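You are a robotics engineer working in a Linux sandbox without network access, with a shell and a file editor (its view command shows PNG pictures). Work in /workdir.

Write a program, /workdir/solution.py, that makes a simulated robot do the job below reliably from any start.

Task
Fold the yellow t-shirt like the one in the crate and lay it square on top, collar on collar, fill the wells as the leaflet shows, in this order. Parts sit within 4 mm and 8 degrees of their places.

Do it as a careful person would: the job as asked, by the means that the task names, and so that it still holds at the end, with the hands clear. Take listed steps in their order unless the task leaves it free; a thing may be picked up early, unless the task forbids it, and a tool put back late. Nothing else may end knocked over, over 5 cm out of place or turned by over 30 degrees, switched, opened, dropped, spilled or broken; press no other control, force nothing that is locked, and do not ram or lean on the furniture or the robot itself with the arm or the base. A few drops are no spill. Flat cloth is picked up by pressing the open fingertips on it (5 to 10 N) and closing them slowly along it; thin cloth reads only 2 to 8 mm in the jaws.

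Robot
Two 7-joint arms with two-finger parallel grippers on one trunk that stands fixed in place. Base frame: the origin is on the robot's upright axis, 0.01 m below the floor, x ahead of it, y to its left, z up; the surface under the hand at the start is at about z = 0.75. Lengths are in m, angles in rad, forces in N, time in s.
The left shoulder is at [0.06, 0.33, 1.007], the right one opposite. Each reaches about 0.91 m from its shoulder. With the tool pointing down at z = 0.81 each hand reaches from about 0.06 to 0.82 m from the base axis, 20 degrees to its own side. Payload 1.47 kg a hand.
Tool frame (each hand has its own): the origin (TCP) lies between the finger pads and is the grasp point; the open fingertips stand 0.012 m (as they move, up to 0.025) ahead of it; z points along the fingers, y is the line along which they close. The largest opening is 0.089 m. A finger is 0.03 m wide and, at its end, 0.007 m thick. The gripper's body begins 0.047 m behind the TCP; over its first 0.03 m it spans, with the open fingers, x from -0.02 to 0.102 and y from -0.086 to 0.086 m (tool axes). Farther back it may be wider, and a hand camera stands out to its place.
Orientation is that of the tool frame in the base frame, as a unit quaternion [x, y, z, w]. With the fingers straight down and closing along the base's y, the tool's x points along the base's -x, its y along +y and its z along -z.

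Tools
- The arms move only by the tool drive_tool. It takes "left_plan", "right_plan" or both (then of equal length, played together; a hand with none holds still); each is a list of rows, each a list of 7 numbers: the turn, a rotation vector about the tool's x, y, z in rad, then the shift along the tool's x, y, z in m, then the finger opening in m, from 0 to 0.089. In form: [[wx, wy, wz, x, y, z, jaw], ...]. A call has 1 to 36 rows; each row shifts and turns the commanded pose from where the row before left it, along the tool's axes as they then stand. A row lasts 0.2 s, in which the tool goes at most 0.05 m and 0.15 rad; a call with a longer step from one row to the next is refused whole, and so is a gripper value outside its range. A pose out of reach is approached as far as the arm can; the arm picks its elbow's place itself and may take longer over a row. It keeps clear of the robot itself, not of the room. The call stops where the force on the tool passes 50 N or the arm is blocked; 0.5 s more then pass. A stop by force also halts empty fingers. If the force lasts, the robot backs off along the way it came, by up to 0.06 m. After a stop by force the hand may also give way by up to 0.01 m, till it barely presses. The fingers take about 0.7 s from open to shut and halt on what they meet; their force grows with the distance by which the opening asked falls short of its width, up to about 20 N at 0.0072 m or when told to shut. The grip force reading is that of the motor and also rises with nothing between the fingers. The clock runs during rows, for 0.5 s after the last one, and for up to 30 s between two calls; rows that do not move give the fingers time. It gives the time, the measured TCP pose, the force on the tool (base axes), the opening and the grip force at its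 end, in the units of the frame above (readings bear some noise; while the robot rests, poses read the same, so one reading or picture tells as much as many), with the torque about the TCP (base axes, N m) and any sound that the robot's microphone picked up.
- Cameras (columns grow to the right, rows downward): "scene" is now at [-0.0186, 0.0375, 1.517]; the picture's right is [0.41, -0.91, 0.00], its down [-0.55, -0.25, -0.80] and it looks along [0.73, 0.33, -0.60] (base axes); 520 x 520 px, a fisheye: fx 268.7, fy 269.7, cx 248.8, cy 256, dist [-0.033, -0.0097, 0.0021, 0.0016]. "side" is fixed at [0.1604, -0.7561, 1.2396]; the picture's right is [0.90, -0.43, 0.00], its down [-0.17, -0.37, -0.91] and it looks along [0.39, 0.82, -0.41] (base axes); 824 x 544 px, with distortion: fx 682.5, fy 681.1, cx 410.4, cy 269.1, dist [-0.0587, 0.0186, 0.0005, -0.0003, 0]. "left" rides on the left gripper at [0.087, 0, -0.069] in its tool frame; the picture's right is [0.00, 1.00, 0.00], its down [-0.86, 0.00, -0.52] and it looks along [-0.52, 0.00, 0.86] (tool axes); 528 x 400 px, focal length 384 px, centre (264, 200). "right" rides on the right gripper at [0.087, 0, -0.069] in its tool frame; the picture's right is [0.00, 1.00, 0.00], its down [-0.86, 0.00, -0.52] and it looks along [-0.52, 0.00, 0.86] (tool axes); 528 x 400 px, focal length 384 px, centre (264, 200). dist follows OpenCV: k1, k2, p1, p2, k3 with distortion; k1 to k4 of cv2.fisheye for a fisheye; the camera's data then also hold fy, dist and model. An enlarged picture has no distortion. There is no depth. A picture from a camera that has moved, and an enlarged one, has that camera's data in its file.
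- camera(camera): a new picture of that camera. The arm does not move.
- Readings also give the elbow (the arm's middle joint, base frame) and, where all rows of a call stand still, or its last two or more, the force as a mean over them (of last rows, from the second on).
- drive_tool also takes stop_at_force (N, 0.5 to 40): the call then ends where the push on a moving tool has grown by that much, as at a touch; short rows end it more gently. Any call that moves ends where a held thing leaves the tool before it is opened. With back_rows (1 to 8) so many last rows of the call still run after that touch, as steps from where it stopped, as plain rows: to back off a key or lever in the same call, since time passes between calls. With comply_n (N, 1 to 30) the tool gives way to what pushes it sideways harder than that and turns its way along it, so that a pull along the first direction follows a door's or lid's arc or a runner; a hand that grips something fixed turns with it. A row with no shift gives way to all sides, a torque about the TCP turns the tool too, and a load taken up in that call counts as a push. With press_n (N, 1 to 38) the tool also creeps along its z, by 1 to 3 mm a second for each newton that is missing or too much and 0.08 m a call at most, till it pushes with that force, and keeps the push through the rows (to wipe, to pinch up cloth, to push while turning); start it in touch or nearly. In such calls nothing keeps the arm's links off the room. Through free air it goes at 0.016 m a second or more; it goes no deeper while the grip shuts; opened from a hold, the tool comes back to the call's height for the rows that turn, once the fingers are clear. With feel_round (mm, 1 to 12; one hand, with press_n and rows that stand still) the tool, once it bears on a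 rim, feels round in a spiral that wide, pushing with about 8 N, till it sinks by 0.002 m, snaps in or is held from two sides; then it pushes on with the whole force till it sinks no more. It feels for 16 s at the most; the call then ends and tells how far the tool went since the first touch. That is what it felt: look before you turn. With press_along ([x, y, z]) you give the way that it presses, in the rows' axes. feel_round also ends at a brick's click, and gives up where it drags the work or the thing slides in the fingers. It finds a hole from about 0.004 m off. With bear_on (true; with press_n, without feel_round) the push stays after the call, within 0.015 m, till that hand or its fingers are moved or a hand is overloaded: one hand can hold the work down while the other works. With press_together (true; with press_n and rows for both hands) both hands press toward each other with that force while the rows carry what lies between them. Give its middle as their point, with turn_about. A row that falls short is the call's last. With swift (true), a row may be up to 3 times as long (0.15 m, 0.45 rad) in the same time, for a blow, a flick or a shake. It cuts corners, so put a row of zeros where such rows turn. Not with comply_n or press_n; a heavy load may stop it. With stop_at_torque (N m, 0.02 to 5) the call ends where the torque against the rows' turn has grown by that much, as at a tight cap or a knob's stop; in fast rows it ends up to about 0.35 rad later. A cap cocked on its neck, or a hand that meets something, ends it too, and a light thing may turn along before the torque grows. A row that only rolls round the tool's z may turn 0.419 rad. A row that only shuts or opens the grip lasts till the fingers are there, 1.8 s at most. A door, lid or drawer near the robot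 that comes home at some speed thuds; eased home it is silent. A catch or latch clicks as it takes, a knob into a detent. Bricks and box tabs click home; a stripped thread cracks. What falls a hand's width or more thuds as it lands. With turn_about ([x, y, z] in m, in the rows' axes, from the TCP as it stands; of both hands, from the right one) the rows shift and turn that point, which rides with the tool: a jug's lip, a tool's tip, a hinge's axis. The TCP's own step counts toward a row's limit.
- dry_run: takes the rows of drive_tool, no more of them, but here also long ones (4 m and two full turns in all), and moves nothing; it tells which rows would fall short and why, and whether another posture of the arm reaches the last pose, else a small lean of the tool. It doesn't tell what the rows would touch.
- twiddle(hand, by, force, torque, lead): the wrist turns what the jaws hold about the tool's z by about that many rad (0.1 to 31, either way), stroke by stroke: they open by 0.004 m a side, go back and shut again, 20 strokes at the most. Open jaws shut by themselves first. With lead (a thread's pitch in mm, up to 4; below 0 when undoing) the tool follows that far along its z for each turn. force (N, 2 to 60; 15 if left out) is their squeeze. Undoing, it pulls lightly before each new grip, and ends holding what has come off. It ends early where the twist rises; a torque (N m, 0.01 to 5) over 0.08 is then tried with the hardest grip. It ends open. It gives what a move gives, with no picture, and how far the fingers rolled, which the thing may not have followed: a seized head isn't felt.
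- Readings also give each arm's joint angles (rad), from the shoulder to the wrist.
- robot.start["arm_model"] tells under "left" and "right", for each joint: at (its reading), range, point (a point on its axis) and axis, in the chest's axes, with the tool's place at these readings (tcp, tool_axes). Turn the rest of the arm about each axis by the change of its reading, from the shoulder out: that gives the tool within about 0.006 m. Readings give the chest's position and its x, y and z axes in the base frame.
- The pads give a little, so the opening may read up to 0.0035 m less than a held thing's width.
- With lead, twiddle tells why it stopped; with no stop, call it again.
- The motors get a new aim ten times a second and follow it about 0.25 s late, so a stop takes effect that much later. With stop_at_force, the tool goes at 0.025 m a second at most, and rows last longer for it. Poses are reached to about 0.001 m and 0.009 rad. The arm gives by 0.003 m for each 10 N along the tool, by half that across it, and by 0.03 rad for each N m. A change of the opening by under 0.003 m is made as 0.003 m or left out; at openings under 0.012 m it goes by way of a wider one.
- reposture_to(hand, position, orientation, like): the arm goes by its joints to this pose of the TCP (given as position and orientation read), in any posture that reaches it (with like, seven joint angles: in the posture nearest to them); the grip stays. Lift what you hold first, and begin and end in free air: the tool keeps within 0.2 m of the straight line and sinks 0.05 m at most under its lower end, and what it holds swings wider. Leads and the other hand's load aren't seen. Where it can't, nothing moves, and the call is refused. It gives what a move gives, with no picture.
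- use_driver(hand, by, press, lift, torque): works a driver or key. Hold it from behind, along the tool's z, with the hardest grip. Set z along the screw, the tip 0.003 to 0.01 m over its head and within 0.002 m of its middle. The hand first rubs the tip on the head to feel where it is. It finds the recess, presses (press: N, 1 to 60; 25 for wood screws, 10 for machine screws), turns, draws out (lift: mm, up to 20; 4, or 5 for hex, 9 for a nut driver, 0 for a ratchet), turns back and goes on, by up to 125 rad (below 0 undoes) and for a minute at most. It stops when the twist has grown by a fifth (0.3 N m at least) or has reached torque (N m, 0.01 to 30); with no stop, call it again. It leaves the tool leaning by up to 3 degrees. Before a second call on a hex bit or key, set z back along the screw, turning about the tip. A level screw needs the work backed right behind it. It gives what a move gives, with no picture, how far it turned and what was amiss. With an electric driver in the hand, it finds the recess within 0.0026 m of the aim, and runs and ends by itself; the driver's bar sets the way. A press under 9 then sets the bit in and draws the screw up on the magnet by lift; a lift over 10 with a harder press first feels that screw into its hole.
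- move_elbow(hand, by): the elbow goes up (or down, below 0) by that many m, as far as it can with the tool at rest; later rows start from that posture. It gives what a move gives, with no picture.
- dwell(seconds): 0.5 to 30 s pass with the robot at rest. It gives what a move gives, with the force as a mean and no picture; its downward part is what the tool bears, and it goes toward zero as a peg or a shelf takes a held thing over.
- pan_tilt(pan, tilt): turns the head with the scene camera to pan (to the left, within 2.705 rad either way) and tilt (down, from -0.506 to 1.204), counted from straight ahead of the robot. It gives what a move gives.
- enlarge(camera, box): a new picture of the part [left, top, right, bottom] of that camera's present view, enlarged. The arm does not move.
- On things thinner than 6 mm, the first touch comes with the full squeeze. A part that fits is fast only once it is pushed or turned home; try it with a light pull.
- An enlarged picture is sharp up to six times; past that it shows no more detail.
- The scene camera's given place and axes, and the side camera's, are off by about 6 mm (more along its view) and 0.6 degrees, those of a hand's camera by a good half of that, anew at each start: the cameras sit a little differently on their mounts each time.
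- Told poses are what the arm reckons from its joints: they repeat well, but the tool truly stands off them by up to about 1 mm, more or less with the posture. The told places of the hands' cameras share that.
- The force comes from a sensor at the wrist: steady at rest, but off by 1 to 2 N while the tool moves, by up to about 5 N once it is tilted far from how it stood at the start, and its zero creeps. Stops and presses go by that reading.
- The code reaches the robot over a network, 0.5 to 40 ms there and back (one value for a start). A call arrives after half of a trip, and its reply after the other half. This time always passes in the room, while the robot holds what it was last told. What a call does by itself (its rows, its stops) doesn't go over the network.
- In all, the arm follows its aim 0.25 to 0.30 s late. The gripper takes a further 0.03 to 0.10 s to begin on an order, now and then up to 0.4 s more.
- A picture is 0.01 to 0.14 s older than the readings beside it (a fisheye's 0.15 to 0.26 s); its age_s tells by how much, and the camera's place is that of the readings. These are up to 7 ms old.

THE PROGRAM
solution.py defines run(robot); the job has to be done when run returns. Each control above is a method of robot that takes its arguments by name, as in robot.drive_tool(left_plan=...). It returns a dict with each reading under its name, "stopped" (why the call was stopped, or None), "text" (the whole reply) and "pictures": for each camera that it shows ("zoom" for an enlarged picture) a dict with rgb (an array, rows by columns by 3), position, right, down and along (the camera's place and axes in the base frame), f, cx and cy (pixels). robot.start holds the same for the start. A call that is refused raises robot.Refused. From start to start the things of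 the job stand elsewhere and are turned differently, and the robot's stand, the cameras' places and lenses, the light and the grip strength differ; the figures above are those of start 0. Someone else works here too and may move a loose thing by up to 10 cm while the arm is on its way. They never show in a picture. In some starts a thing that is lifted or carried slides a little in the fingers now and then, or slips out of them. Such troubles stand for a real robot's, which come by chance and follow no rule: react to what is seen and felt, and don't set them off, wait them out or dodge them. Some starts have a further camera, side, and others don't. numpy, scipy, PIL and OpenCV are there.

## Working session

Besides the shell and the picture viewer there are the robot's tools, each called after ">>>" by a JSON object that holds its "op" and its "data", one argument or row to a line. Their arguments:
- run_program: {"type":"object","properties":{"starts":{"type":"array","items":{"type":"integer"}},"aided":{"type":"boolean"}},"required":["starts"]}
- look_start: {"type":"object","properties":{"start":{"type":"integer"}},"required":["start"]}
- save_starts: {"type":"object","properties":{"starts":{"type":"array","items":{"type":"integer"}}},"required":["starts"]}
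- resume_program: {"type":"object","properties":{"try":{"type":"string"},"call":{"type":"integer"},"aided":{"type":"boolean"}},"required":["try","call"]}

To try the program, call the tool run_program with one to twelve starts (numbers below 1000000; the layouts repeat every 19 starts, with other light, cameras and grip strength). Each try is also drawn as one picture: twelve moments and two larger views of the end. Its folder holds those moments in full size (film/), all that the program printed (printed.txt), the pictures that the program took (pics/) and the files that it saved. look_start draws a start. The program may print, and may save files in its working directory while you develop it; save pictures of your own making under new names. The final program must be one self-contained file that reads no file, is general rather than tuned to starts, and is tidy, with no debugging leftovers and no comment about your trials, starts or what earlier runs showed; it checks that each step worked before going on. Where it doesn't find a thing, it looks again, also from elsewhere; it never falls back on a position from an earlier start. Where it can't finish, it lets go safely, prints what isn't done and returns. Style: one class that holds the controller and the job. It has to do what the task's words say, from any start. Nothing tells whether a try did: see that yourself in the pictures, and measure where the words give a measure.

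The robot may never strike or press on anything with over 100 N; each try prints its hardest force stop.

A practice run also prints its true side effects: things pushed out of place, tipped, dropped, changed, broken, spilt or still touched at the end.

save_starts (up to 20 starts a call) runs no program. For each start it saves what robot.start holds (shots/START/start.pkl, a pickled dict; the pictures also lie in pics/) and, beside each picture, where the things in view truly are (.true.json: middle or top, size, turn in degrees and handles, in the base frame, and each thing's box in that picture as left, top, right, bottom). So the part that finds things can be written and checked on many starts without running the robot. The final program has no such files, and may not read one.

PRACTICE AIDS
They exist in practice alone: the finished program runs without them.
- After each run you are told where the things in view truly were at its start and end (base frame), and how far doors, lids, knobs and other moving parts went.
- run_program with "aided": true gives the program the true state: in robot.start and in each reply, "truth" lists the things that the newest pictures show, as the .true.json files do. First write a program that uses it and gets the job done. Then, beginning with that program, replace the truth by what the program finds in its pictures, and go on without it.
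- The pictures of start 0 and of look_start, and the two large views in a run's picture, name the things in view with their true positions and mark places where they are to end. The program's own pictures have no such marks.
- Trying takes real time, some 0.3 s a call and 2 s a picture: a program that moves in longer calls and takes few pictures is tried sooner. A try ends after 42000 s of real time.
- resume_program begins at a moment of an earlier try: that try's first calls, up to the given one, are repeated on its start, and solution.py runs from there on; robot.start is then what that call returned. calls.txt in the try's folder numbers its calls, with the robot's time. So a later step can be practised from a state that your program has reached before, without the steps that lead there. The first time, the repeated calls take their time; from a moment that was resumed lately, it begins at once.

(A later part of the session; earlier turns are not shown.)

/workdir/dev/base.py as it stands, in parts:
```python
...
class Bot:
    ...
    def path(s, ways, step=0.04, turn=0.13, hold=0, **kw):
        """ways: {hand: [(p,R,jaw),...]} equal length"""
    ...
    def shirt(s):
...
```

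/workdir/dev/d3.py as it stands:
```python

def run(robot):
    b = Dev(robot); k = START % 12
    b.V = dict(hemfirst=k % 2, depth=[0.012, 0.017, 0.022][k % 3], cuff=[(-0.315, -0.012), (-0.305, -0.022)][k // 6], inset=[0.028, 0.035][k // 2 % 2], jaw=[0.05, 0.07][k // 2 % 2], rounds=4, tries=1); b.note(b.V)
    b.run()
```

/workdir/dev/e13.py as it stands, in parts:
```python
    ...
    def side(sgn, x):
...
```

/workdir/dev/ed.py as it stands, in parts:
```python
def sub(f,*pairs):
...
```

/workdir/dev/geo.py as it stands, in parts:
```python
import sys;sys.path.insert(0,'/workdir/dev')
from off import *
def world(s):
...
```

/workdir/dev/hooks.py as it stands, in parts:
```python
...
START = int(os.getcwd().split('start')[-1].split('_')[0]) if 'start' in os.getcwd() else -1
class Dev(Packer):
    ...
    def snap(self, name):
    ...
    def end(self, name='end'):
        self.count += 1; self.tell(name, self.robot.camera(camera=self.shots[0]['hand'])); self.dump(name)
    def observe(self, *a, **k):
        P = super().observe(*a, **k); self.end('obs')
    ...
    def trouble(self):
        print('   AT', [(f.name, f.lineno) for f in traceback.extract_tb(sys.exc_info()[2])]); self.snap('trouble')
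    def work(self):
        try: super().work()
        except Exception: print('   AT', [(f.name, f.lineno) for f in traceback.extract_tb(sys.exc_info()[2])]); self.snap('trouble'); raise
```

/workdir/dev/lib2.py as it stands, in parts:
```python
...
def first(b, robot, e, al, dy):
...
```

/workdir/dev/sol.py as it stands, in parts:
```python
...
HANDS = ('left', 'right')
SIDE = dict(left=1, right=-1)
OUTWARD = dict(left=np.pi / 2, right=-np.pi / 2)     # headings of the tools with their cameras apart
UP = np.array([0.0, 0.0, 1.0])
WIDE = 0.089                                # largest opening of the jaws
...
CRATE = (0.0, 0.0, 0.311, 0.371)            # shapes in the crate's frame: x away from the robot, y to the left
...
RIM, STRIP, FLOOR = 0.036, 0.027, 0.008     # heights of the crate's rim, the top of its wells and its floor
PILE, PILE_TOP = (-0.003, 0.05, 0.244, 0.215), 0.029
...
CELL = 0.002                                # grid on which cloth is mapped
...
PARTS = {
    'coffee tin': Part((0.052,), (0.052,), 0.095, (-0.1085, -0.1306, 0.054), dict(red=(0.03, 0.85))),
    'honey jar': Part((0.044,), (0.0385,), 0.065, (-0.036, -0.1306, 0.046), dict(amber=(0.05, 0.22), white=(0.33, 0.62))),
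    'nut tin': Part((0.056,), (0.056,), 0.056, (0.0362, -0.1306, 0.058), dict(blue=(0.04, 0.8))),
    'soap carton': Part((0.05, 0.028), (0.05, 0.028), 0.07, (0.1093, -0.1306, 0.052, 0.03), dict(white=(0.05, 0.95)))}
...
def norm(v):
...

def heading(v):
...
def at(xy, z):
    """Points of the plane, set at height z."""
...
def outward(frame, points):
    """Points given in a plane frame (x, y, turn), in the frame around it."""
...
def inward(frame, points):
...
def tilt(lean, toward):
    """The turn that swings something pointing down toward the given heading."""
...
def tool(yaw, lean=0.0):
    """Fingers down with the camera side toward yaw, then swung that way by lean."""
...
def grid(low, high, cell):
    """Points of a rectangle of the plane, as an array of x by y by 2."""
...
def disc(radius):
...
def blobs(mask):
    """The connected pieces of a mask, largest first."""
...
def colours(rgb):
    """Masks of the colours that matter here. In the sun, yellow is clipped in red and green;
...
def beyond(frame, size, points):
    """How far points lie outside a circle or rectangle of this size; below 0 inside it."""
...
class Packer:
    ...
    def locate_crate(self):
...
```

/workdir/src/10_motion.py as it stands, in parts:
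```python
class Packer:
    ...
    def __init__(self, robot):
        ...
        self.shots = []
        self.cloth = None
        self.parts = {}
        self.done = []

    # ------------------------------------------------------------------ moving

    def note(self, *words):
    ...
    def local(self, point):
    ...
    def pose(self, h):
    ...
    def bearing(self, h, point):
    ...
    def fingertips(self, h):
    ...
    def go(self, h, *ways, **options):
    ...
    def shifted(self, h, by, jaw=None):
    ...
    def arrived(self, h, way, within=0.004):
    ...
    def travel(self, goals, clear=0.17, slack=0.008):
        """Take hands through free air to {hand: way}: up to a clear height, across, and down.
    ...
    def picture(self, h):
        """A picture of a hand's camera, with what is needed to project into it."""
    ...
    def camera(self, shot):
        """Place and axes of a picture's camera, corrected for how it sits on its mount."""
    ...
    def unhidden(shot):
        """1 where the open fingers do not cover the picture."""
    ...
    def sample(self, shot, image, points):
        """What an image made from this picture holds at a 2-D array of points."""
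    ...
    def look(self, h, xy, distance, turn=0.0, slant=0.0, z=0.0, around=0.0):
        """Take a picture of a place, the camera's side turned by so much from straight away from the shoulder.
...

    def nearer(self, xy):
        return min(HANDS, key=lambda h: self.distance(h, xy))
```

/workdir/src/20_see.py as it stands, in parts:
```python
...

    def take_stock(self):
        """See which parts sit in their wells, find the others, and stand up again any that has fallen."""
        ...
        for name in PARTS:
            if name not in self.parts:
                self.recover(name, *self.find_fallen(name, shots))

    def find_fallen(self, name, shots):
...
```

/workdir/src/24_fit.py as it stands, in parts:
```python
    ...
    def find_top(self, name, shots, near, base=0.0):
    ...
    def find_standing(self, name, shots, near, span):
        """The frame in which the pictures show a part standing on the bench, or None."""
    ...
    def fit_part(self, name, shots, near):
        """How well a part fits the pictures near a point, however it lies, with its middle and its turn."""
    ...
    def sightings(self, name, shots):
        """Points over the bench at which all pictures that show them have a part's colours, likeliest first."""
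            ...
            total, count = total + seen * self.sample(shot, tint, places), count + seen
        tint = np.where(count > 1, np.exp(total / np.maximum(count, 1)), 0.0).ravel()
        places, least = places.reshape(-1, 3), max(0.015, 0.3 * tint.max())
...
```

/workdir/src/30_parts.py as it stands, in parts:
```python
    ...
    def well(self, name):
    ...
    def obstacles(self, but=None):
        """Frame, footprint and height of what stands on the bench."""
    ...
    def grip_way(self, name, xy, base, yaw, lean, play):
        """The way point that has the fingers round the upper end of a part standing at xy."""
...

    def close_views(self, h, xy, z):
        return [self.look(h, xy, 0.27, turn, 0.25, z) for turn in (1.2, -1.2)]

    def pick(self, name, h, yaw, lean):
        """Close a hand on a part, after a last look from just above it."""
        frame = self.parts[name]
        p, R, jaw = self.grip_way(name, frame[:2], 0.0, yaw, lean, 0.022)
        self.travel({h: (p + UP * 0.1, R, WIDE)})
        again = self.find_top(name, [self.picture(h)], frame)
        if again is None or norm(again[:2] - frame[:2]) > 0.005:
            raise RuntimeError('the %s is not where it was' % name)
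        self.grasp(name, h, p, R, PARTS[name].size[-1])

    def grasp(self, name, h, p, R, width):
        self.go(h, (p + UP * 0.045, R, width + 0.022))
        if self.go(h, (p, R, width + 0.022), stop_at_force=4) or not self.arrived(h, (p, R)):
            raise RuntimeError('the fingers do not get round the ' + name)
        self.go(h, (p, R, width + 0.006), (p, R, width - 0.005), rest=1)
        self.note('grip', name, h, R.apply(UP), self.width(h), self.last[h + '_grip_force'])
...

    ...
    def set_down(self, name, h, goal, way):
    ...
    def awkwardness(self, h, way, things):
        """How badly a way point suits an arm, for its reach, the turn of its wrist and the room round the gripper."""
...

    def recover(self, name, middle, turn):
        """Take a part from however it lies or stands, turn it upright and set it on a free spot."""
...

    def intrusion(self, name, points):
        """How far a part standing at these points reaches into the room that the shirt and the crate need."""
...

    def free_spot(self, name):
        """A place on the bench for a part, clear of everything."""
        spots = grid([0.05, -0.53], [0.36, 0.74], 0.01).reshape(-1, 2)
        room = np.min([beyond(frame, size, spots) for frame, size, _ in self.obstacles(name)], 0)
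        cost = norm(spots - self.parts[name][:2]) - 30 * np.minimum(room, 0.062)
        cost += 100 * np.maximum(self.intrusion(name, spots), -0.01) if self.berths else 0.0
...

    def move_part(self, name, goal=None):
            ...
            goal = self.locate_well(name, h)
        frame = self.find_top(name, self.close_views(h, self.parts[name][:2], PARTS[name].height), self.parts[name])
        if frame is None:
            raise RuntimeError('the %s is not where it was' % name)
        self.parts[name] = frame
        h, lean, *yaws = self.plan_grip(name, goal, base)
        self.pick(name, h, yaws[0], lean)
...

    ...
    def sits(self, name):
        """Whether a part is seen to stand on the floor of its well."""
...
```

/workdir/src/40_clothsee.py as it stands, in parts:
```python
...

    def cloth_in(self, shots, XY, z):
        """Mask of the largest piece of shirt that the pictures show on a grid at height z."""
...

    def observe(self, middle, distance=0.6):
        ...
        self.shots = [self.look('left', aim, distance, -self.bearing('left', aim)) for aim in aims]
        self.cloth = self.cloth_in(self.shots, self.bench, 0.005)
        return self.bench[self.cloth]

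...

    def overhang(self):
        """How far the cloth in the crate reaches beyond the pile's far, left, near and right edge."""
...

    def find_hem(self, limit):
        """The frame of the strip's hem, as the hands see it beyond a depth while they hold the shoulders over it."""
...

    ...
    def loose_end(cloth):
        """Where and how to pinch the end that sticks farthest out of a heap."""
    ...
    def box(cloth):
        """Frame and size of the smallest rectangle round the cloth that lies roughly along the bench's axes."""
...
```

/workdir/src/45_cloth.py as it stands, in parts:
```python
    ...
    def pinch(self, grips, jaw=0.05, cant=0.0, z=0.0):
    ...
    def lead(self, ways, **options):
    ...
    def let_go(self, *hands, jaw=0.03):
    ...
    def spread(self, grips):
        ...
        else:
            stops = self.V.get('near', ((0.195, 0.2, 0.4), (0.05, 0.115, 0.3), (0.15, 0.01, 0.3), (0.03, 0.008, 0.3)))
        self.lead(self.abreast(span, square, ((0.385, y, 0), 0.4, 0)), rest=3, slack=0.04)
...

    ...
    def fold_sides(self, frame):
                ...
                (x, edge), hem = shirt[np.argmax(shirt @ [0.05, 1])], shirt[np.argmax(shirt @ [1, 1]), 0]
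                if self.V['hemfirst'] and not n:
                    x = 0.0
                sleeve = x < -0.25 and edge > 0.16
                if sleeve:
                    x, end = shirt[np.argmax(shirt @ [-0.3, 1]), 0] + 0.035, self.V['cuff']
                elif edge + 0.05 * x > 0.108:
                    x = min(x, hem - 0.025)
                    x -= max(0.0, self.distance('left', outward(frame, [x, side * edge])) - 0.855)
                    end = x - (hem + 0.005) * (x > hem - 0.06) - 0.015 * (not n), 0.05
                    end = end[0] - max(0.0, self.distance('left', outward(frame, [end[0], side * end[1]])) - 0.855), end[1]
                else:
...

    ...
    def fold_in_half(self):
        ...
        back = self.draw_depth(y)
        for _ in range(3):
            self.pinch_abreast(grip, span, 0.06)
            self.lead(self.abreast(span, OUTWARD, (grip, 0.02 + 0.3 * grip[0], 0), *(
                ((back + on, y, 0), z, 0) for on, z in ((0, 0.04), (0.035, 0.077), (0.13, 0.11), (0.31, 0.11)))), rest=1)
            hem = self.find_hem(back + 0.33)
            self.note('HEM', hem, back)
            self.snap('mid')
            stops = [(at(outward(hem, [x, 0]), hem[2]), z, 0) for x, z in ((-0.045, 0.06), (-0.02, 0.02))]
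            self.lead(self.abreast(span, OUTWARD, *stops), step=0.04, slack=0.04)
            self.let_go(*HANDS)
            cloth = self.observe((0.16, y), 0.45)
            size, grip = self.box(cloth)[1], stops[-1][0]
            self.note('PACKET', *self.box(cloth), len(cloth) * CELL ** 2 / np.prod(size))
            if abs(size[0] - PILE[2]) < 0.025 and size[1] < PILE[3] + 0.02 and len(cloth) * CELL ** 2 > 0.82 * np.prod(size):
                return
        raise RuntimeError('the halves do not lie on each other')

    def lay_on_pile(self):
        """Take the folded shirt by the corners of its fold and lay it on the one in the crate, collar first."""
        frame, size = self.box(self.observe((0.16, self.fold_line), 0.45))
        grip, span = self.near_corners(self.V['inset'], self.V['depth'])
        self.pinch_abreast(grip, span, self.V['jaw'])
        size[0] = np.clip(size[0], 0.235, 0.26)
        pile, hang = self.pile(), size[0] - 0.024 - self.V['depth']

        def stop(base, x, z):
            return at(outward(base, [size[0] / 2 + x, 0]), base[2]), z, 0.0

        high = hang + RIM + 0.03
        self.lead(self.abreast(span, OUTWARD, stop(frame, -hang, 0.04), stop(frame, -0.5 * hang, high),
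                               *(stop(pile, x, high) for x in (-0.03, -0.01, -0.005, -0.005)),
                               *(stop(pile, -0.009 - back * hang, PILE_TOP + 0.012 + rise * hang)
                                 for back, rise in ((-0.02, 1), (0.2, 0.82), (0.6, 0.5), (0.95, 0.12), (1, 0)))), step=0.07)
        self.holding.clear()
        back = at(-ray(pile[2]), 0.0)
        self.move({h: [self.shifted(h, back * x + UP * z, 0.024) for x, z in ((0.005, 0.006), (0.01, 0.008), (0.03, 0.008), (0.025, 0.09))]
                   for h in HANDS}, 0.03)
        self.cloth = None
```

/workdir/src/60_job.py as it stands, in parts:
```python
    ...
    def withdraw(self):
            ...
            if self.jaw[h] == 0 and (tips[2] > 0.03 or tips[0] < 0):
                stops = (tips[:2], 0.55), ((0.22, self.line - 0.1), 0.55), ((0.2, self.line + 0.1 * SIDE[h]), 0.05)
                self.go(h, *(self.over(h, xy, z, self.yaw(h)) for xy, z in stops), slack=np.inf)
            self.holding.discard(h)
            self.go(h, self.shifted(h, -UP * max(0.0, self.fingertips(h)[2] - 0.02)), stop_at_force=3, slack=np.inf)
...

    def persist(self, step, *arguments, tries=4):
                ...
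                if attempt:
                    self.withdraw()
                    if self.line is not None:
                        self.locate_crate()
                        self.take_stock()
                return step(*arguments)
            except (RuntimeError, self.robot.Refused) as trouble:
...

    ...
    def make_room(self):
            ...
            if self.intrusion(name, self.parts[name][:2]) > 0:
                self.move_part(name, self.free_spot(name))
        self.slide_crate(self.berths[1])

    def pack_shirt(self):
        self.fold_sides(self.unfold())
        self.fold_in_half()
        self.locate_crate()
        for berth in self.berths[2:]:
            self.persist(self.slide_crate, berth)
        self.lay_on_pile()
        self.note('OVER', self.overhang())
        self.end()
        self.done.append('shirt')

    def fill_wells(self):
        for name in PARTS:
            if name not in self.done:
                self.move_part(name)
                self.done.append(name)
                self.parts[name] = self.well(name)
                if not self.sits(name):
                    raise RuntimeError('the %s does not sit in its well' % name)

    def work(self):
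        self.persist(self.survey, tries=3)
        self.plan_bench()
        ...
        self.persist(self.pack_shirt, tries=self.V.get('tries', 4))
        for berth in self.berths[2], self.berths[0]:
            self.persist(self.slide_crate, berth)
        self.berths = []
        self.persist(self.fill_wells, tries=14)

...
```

```bash
cd /workdir && cat dev/ed.py && cat > tmp/e.py <<'E'
import sys;sys.path.insert(0,'/workdir/dev')
from ed import *
sub('src/10_motion.py',("""        self.parts = {}
""","""        self.parts = {}
        self.ruled_out = []
"""),
("""    def nearer(self, xy):""","""    def look_around(self, point, distance):
        return [self.look(self.nearer(point), point[:2], distance, 0.0, slant, point[2], around)
                for slant, around in ((0.75, 0), (0.15, 0.55), (-0.3, 0), (0.15, -0.55))]

    def nearer(self, xy):"""))
put('src/20_see.py','    def take_stock',None,'''    def take_stock(self, mishaps=()):
        """See which parts sit in their wells, find the others, and stand up again any that has fallen."""
        self.done = [name for name in self.done if name not in PARTS or self.sits(name)]
        self.parts = {name: self.well(name) for name in PARTS if name in self.done}
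        barred, self.ruled_out = [(self.crate, CRATE[2:])] + [(frame, (0.03,)) for frame in self.ruled_out], []
        for x, ys in ((0.1, (-0.45, -0.25, -0.05, 0.15)), (0.32, (-0.52, -0.36, -0.2, -0.04)), (0.2, (0.15, 0.35, 0.55)),
                      (0.04, (-0.55, -0.35, -0.15, 0.05))):
            if len(self.parts) < len(PARTS):
                shots = [self.look(self.nearer((x, y)), (x, y), 0.45, slant=0.4) for y in ys]
                for name in set(PARTS) - set(self.parts):
                    frame = self.find_standing(name, shots, [x + 0.06, np.mean(ys)], (0.2, np.ptp(ys) / 2 + 0.15))
                    if frame is not None and all(beyond(*place, frame[:2]) > 0 for place in barred):
                        self.parts[name] = frame
        for name in PARTS:
            while name not in self.parts:
                mishaps = [self.recover(name, *self.find_fallen(name, mishaps))]

    def find_fallen(self, name, mishaps):
        """Look for a part's colours, first where things went wrong, and then closely at what shows them.
        Gives the part's middle and its turn."""
        fits, enough = [(0.0,)], 0.08 if len(PARTS[name].size) == 1 else 0.2
        for xy in [*mishaps, (0.2, -0.36), (0.2, -0.1), (0.2, 0.2), (0.2, 0.5)]:
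            for place in islice(self.sightings(name, self.look_around(at(xy, RIM), 0.45)), 4):
                views = self.look_around(place, 0.31)
                fits.append(self.fit_part(name, views, self.fit_part(name, views, place)[1]))
                self.note('FALLEN', name, place, *fits[-1][:2], fits[-1][2].apply(UP))
                if fits[-1][0] > enough + 0.1:
                    break
            score, *pose = max(fits, key=lambda fit: fit[0])
            if score > enough:
                return pose
        raise RuntimeError('the %s is nowhere in sight' % name)
''')
sub('src/24_fit.py',('np.where(count > 1, np.exp','np.where(count > 2, np.exp'))
sub('src/30_parts.py',
('''    def close_views(self, h, xy, z):
        return [self.look(h, xy, 0.27, turn, 0.25, z) for turn in (1.2, -1.2)]
''','''    def confirm(self, name, shots, within):
        """The frame in which close pictures show a part, if that is near enough to where it was."""
        frame = self.find_top(name, shots, self.parts[name])
        if frame is None:
            self.ruled_out.append(self.parts[name])
        if frame is None or norm(frame[:2] - self.parts[name][:2]) > within:
            raise RuntimeError('the %s is not where it was' % name)
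        return frame
'''),
('''        frame = self.parts[name]
        p, R, jaw = self.grip_way(name, frame[:2], 0.0, yaw, lean, 0.022)
''','''        p, R, _ = self.grip_way(name, self.parts[name][:2], 0.0, yaw, lean, 0.022)
'''),
('''        again = self.find_top(name, [self.picture(h)], frame)
        if again is None or norm(again[:2] - frame[:2]) > 0.005:
            raise RuntimeError('the %s is not where it was' % name)
''','''        self.confirm(name, [self.picture(h)], 0.005)
'''),
('''or not self.arrived(h, (p, R)):
''','''or not self.arrived(h, (p, R)):
            self.note('ROUND', self.pose(h)[0] - p, self.last[h + '_wrist_force'], self.last['stopped'])
'''),
('''        frame = self.find_top(name, self.close_views(h, self.parts[name][:2], PARTS[name].height), self.parts[name])
        if frame is None:
            raise RuntimeError('the %s is not where it was' % name)
        self.parts[name] = frame
''','''        views = [self.look(h, self.parts[name][:2], 0.27, turn, 0.25, PARTS[name].height) for turn in (1.2, -1.2)]
        frame = self.parts[name] = self.confirm(name, views, 0.03)
'''))
put('src/30_parts.py','    def recover','    def intrusion','''    def plan_recovery(self, name, middle, turn, goal):
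        """The hand, the width to grip, and way points to take a fallen part and to put it down at a goal:
        upright or, if the arm cannot turn it so far, on its side."""
        part, things, plans = PARTS[name], self.obstacles(name), []

        def way(middle, turn, yaw, lean, width):
            R, up = turn * tool(yaw, lean), max(part.height / 2 - 0.03, 0.004) * np.clip(4 * np.cos(lean) + 0.7, 0, 1)
            return middle + turn.apply(UP * up) - R.apply(UP * 0.006), R, width + 0.02

        for h, lean, across in product(HANDS, np.arange(-2.4, 2.5, 0.12), range(len(part.size))):
            width, depth = part.size[across - 1], part.size[across]
            takes, puts = [], []
            for yaw, lift in product(np.arange(0, 6.28, np.pi / (1 if len(part.size) > 1 else 24)), (0, 0.005, 0.01)):
                take = way(middle + UP * lift, turn, yaw + across * np.pi / 2, lean, width)
                if take[1].apply(UP)[2] < -0.35:
                    takes.append((self.awkwardness(h, take, things) + 40 * lift, take))
            for yaw, tipped in product(self.bearing(h, goal) + np.arange(-2.4, 2.5, 0.3), (0, 0.13, 0.26, np.pi / 2)):
                z = (part.height * np.cos(tipped) + depth * np.sin(tipped)) / 2
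                put = way(at(goal[:2], z), tilt(-tipped * np.sign(lean), yaw), yaw, lean, width)
                if put[1].apply(UP)[2] < -0.35:
                    lengthwise = (tipped > 1) * abs(np.cos(yaw - self.bearing(h, goal)))
                    puts.append((self.awkwardness(h, put, things) + min(2 * tipped, 1.5) + lengthwise, put))
            if takes and puts:
                (cost, take), (more, put) = (min(options, key=lambda option: option[0]) for options in (takes, puts))
                plans.append((cost + more, h, width, take, put))
        cost, *plan = min(plans, key=lambda plan: plan[0])
        self.note('RECOVER', cost, plan[0], plan[2][1].apply(UP), plan[3][1].apply(UP), (plan[3][1] * plan[2][1].inv() * turn).apply(UP), goal)
        if cost > 4:
            raise RuntimeError('there is no way to grip the ' + name)
        return plan

    def recover(self, name, middle, turn):
        """Take a part from however it lies or stands and put it on a free spot. Gives the place where it is then."""
        self.parts[name] = at(middle[:2], heading(turn.apply([1, 0, 0])))
        foot, upright = middle - UP * PARTS[name].height / 2, turn.apply(UP)[2] > 0.99
        if upright and norm(foot - at(self.well(name)[:2], FLOOR)) < 0.004:
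            self.done.append(name)
        elif not upright or foot[2] > 0.006 or beyond(self.crate, CRATE[2:], foot[:2]) < 0:
            goal = self.free_spot(name)
            h, width, (p, R, _), (q, S, _) = self.plan_recovery(name, middle, turn, goal)
            self.travel({h: (p + UP * 0.1, R, WIDE)})
            self.grasp(name, h, p, R, width)
            self.go(h, self.shifted(h, UP * 0.09), step=0.02)
            self.travel({h: (q + UP * 0.03, S, self.jaw[h])})
            self.set_down(name, h, goal, (q, S, self.jaw[h]))
            if (S * R.inv() * turn).apply(UP)[2] < 0.5:
                raise RuntimeError('the %s still lies on its side' % name)

''')
sub('src/30_parts.py',(' and put it on a free spot. Gives the place where it is then.',' and set it upright on a free spot.'))
sub('src/20_see.py',('''            while name not in self.parts:
                mishaps = [self.recover(name, *self.find_fallen(name, mishaps))]
''','''            if name not in self.parts:
                self.recover(name, *self.find_fallen(name, mishaps))
'''))
sub('src/60_job.py',('''                    self.withdraw()
''','''                    mishaps = [self.pose(h)[0][:2] for h in set(HANDS) - self.parked]
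                    self.withdraw()
'''),('''                        self.take_stock()
''','''                        self.take_stock(mishaps)
'''))
E
python tmp/e.py; cat > /tmp/t.py <<'E'
import sys,time;sys.path.insert(0,'/workdir/dev')
from geo import *
for s in (129,2):
  b=world(s)
  for name,m,ax in (('coffee tin',(.226,-.342,.052),0),('coffee tin',(.36,-.342,.052),0),('coffee tin',(.226,-.342,.052),3.14),('soap carton',(.38,-.34,.041),0),('soap carton',(.38,-.44,.014),3),('nut tin',(.33,-.42,.028),0.5),('honey jar',(.16,-.047,.03),-1.57),('honey jar',(.06,-.2,.022),0),('honey jar',(.06,-.2,.022),3.1)):
    keep=dict(b.parts);b.parts[name]=at(m[:2],0.);t=time.time()
    try: b.plan_recovery(name,np.array(m),tilt(-np.pi/2,ax)*Rotation.from_euler('z',ax+np.pi/2),b.free_spot(name))
    except RuntimeError as e: print(e)
    b.parts=keep
print(time.time()-t)
E
sh mk.sh dev/hooks.py dev/d6.py dev/tail.py; python /tmp/t.py
```

```text
def sub(f,*pairs):
    s=open('/workdir/'+f).read()
    for a,b in pairs:
        assert a in s,(f,a)
        s=s.replace(a,b)
    open('/workdir/'+f,'w').write(s)
def put(f,a,b,new):
    s=open('/workdir/'+f).read();i=s.index(a);j=s.index(b,i+1) if b else len(s)
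    open('/workdir/'+f,'w').write(s[:i]+new+s[j:])
[0] RECOVER 1.6369 right [-0.0108 -0.     -0.9999] [ 0.0019  0.0106 -0.9999] [-0.1736 -0.9848  0.    ] [ 0.23 -0.44  0.  ]
[0] RECOVER 2.6906 right [ 0.4522  0.1164 -0.8843] [ 0.3114 -0.3278 -0.8919] [ 0.6888 -0.725   0.    ] [ 0.34 -0.44  0.  ]
[0] RECOVER 0.853 right [ 0.5737  0.106  -0.8122] [ 0.3742  0.7287 -0.5735] [-0. -0.  1.] [ 0.23 -0.44  0.  ]
[0] RECOVER 5.1003 right [ 0.5557 -0.     -0.8314] [ 0.3838 -0.4019 -0.8314] [ 0.6907 -0.7232  0.    ] [ 0.35 -0.44  0.  ]
there is no way to grip the soap carton
[0] RECOVER 1.1612 right [ 0.7443 -0.1061 -0.6594] [ 0.5678  0.3352 -0.7518] [-0.  0.  1.] [ 0.35 -0.44  0.  ]
[0] RECOVER 2.8337 right [ 0.4356  0.3616 -0.8243] [ 0.2452 -0.4987 -0.8314] [ 0.4413 -0.8974  0.    ] [ 0.33 -0.44  0.  ]
[0] RECOVER 3.1368 left [ 0.2409  0.3625 -0.9003] [ 0.6547 -0.6634 -0.3624] [-0. -0.  1.] [ 0.06 -0.04  0.  ]
[0] RECOVER 3.8546 right [-0.4713 -0.     -0.882 ] [ 0.7956  0.3806 -0.4713] [0. 0. 1.] [ 0.05 -0.05  0.  ]
[0] RECOVER 4.0831 right [ 0.7407 -0.2834 -0.6092] [-0.3302 -0.5707 -0.7518] [ 0. -0.  1.] [ 0.05 -0.05  0.  ]
there is no way to grip the honey jar
[0] RECOVER 1.1999 right [-0.1304 -0.     -0.9915] [ 0.9115 -0.1553 -0.3809] [ 0.2534 -0.0432  0.9664] [ 0.23 -0.44  0.  ]
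[0] RECOVER 2.6905 right [ 0.4522  0.1164 -0.8843] [ 0.333  -0.3058 -0.8919] [ 0.7365 -0.6764 -0.    ] [ 0.35 -0.44  0.  ]
[0] RECOVER 0.8529 right [ 0.5737  0.106  -0.8122] [ 0.3175  0.7552 -0.5735] [-0. -0.  1.] [ 0.23 -0.44  0.  ]
[0] RECOVER 4.7086 right [ 0.4522 -0.     -0.8919] [ 0.333  -0.3058 -0.8919] [ 0.7365 -0.6764 -0.    ] [ 0.35 -0.44  0.  ]
there is no way to grip the soap carton
[0] RECOVER 1.1611 right [ 0.7443 -0.1061 -0.6594] [ 0.5447  0.3716 -0.7518] [ 0. -0.  1.] [ 0.35 -0.44  0.  ]
[0] RECOVER 2.7544 right [ 0.3968  0.2168 -0.8919] [ 0.2263 -0.3915 -0.8919] [ 0.5005 -0.8657  0.    ] [ 0.33 -0.44  0.  ]
[0] RECOVER 3.1423 left [ 0.2409  0.3625 -0.9003] [ 0.7537 -0.5484 -0.3624] [-0. -0.  1.] [ 0.06 -0.01  0.  ]
[0] RECOVER 2.9273 right [-0.3624 -0.2412 -0.9003] [ 0.8951  0.2598 -0.3624] [0. 0. 1.] [ 0.05 -0.02  0.  ]
[0] RECOVER 2.0063 right [ 0.8837 -0.0971 -0.4578] [-0.3856 -0.254  -0.887 ] [-0. -0.  1.] [ 0.05 -0.02  0.  ]
2.4792110919952393
```

```bash
cd /workdir && cat > tmp/e.py <<'E'
import sys;sys.path.insert(0,'/workdir/dev')
from ed import *
sub('src/30_parts.py',('(0, 0.005, 0.01)):','(0, 0.005, 0.01, 0.014)):'),
('goal = self.free_spot(name)\n','goal = self.free_spot(name, (0.05, middle[1]))\n'),
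('''    def free_spot(self, name):
        """A place on the bench for a part, clear of everything."""''','''    def free_spot(self, name, near):
        """A place on the bench for a part, clear of everything."""'''),
('cost = norm(spots - self.parts[name][:2]) - 30','cost = norm(spots - near) - 30'))
sub('src/40_clothsee.py',('''        self.cloth = self.cloth_in(self.shots, self.bench, 0.005)
''','''        self.cloth = self.cloth_in(self.shots)
        if self.cloth is None:
            raise RuntimeError('the shirt is nowhere in sight')
'''))
put('src/40_clothsee.py','    def cloth_in','    def observe','''    def cloth_in(self, shots):
        """Mask of the largest piece of shirt that the pictures show on the bench, or None."""
        votes, count, places = 0.0, 0.0, at(self.bench, 0.005)
        for shot in shots:
            tint = colours(cv2.GaussianBlur(shot['rgb'], (0, 0), 0.8))
            seen = self.sample(shot, self.unhidden(shot), places) > 0.99
            votes = votes + seen * self.sample(shot, tint['yellow'].astype(np.float32), places)
            count = count + seen
        mask = (votes > 0.6 * count) & (self.bench[..., 0] > 0) & (beyond(self.crate, CRATE[2:], self.bench) > 0.012)
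        pieces = blobs(cv2.morphologyEx(mask.astype(np.uint8), cv2.MORPH_OPEN, disc(1)))
        return binary_fill_holes(pieces[0]) if pieces and pieces[0].sum() * CELL ** 2 > 0.012 else None

''')
put('src/40_clothsee.py','    def overhang','    def find_hem','''    def find_packet(self):
        """Frame and size of the folded shirt."""
        self.folded = False
        cloth = self.observe((0.16, self.fold_line), 0.45)
        frame, size = self.box(cloth)
        self.note('PACKET', frame, size, len(cloth) * CELL ** 2 / np.prod(size))
        if abs(size - PILE[2:]).max() > 0.04 or len(cloth) * CELL ** 2 < 0.82 * np.prod(size):
            raise RuntimeError('the halves do not lie on each other')
        self.folded = True
        return frame, size

    def lies_square(self):
        """Whether the cloth in the crate keeps to the edges of the pile, with the print on its middle line."""
        pile, z, XY = self.pile(), PILE_TOP + 0.014, grid([-0.22, -0.22], [0.22, 0.22], CELL)
        self.shots = [self.look(self.nearer(pile), pile[:2], 0.45, turn, 0.0, z) for turn in (0.6, -0.6)]
        yellow = red = False
        for shot in self.shots:
            image = cv2.GaussianBlur(self.sample(shot, shot['rgb'], at(outward(pile, XY), z)), (0, 0), 1)
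            tint = np.log(image + 4.0) @ [-1.5, 2.5, -1]
            yellow, red = yellow | (tint > np.median(tint[norm(XY) < 0.09]) - 0.25), red | colours(image)['red']
        cloth = XY[blobs(cv2.morphologyEx(yellow.astype(np.uint8), cv2.MORPH_OPEN, disc(2)))[0]]
        berries = XY[red & (norm(XY) < 0.08)]
        over = np.array([cloth.max(0), -cloth.min(0)]) - np.divide(PILE[2:], 2) - 2 * CELL
        self.note('OVER', over.ravel(), len(berries) * CELL ** 2, np.median(berries, 0))
        return abs(np.append(over, over.sum(0))).max() < 0.025 and len(berries) > 100 and abs(np.median(berries[:, 1])) < 0.025

''')
sub('src/45_cloth.py',
("self.V.get('near', ((0.195, 0.2, 0.4), (0.05, 0.115, 0.3), (0.15, 0.01, 0.3), (0.03, 0.008, 0.3)))","((0.195, 0.2, 0.4), (0.05, 0.115, 0.3), (0.15, 0.01, 0.3), (0.03, 0.008, 0.3))"),
("""                if self.V['hemfirst'] and not n:
                    x = 0.0
""","""                x = x if n else 0.0
"""),
("edge + 0.05 * x > 0.108","edge + 0.05 * x > self.V['edge']"),
("- 0.015 * (not n), 0.05\n","- 0.015 * (not n), self.V['hem']\n"))
put('src/45_cloth.py','        for _ in range(3):\n            self.pinch_abreast','        def stop(base','''        self.pinch_abreast(grip, span, 0.06)
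        self.lead(self.abreast(span, OUTWARD, (grip, 0.02 + 0.3 * grip[0], 0), *(
            ((back + on, y, 0), z, 0) for on, z in ((0, 0.04), (0.035, 0.077), (0.13, 0.11), (0.31, 0.11)))), rest=1)
        hem = self.find_hem(back + 0.33)
        self.note('HEM', hem, back)
        stops = [(at(outward(hem, [x, 0]), hem[2]), z, 0) for x, z in ((-0.045, 0.06), (-0.02, 0.02))]
        self.lead(self.abreast(span, OUTWARD, *stops), step=0.04, slack=0.04)
        self.let_go(*HANDS)
        self.find_packet()

    def lay_aside(self, h):
        """Lift the held shirt clear of everything and put it down in a heap on the free part of the bench."""
        ys = self.line + np.array(dict(left=(0.05, 0.28), right=(-0.1, -0.1))[h])
        stops = (self.fingertips(h)[:2], 0.5), ((0.2, ys[0]), 0.55), ((0.2, ys[1]), 0.05)
        self.go(h, *(self.over(h, xy, z, self.yaw(h)) for xy, z in stops), slack=np.inf)

    def fetch_shirt(self):
        """Take the shirt away from the crate, whether it lies in it or beside it."""
        if self.cloth is None:
            self.cloth = beyond(self.pile(), PILE[2:], self.bench) < 0
            self.pinch(dict(left=(outward(self.pile(), [-0.06, 0.06]), 0.0)), 0.06, z=PILE_TOP + 0.005)
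        else:
            self.pinch(dict(left=self.loose_end(self.observe((0.22, self.line)))), 0.06)
        self.lay_aside('left')
        self.let_go('left')
        self.observe((0.22, self.line + 0.12))

    def lay_on_pile(self):
        """Take the folded shirt by the corners of its fold and lay it on the one in the crate, collar first."""
        frame, size = self.find_packet()
        grip, span = self.near_corners(0.035, 0.017)
        self.pinch_abreast(grip, span, 0.07)
        self.folded = False
        size[0] = np.clip(size[0], 0.235, 0.26)
        pile, hang = at(outward(self.pile(), [0.006, 0.003]), self.crate[2]), size[0] - 0.041

''')
sub('src/45_cloth.py',('''        self.cloth = None
''','''        self.cloth = None
        if not self.lies_square():
            self.end()
            raise RuntimeError('the shirt does not lie square on the other')
'''))
sub('src/10_motion.py',('''        self.cloth = None
''','''        self.cloth = None
        self.folded = False
'''))
sub('src/60_job.py',('''                stops = (tips[:2], 0.55), ((0.22, self.line - 0.1), 0.55), ((0.2, self.line + 0.1 * SIDE[h]), 0.05)
                self.go(h, *(self.over(h, xy, z, self.yaw(h)) for xy, z in stops), slack=np.inf)
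''','''                self.lay_aside(h)
'''),('self.free_spot(name))','self.free_spot(name, self.parts[name][:2]))'))
put('src/60_job.py','    def pack_shirt','    def fill_wells','''    def pack_shirt(self):
        if not self.folded:
            if norm(self.crate[:2] - self.berths[1][:2]) > 0.025 or self.cloth is None:
                self.fetch_shirt()
                self.bring_crate(self.berths[1])
            self.fold_sides(self.unfold())
            self.fold_in_half()
        self.bring_crate(self.berths[3])
        self.lay_on_pile()
        self.end()
        self.done.append('shirt')

    def bring_crate(self, berth):
        """Slide the crate to a berth, going along the bench only at the depth at which it was found."""
        self.locate_crate()
        home = self.berths[0]
        ys = [inward(home, frame[:2])[1] for frame in (self.crate, berth)]
        for y in ys if abs(ys[0] - ys[1]) > 0.02 else ():
            self.persist(self.slide_crate, at(outward(home, [0, y]), home[2]))
        self.persist(self.slide_crate, berth)

''')
sub('src/60_job.py',('''        for berth in self.berths[2], self.berths[0]:
            self.persist(self.slide_crate, berth)
''','''        self.bring_crate(self.berths[0])
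'''))
sub('dev/hooks.py',("""]); self.snap('trouble')
""","""]); self.snap('trouble')
        for t in self.robot.camera(camera='right').get('truth', []) + self.robot.camera(camera='left').get('truth', []):
            if t['name'] in self.parts and norm(self.local(t['centre'])[:2] - self.parts[t['name']][:2]) > 0.004: self.note('MOVED', t['name'], self.local(t['centre']), self.parts[t['name']], t['tilt'])
"""))
open('/workdir/dev/d3.py','w').write('''
def run(robot):
    b = Dev(robot); k = START % 2
    b.V = [dict(cuff=(-0.305, -0.022), hem=0.05, edge=0.108), dict(cuff=(-0.303, -0.030), hem=0.042, edge=0.105)][k]
    b.V.update(rounds=4, tries=2); b.note(b.V)
    b.run()
''')
E
python tmp/e.py; sh mk.sh dev/hooks.py dev/d3.py dev/tail.py; cat dev/pick.py; python dev/pick.py 1150 3,5,12,16,17,18,9,11,10,2,13,7
```

```text
import sys
lo=int(sys.argv[1]);L=[int(x) for x in sys.argv[2].split(',')]
print([next(s for s in range(lo,lo+229) if s%12==k%12 and s%19==l) for k,l in enumerate(L)])
[1200, 1297, 1190, 1251, 1252, 1253, 1206, 1303, 1340, 1161, 1210, 1223]
```

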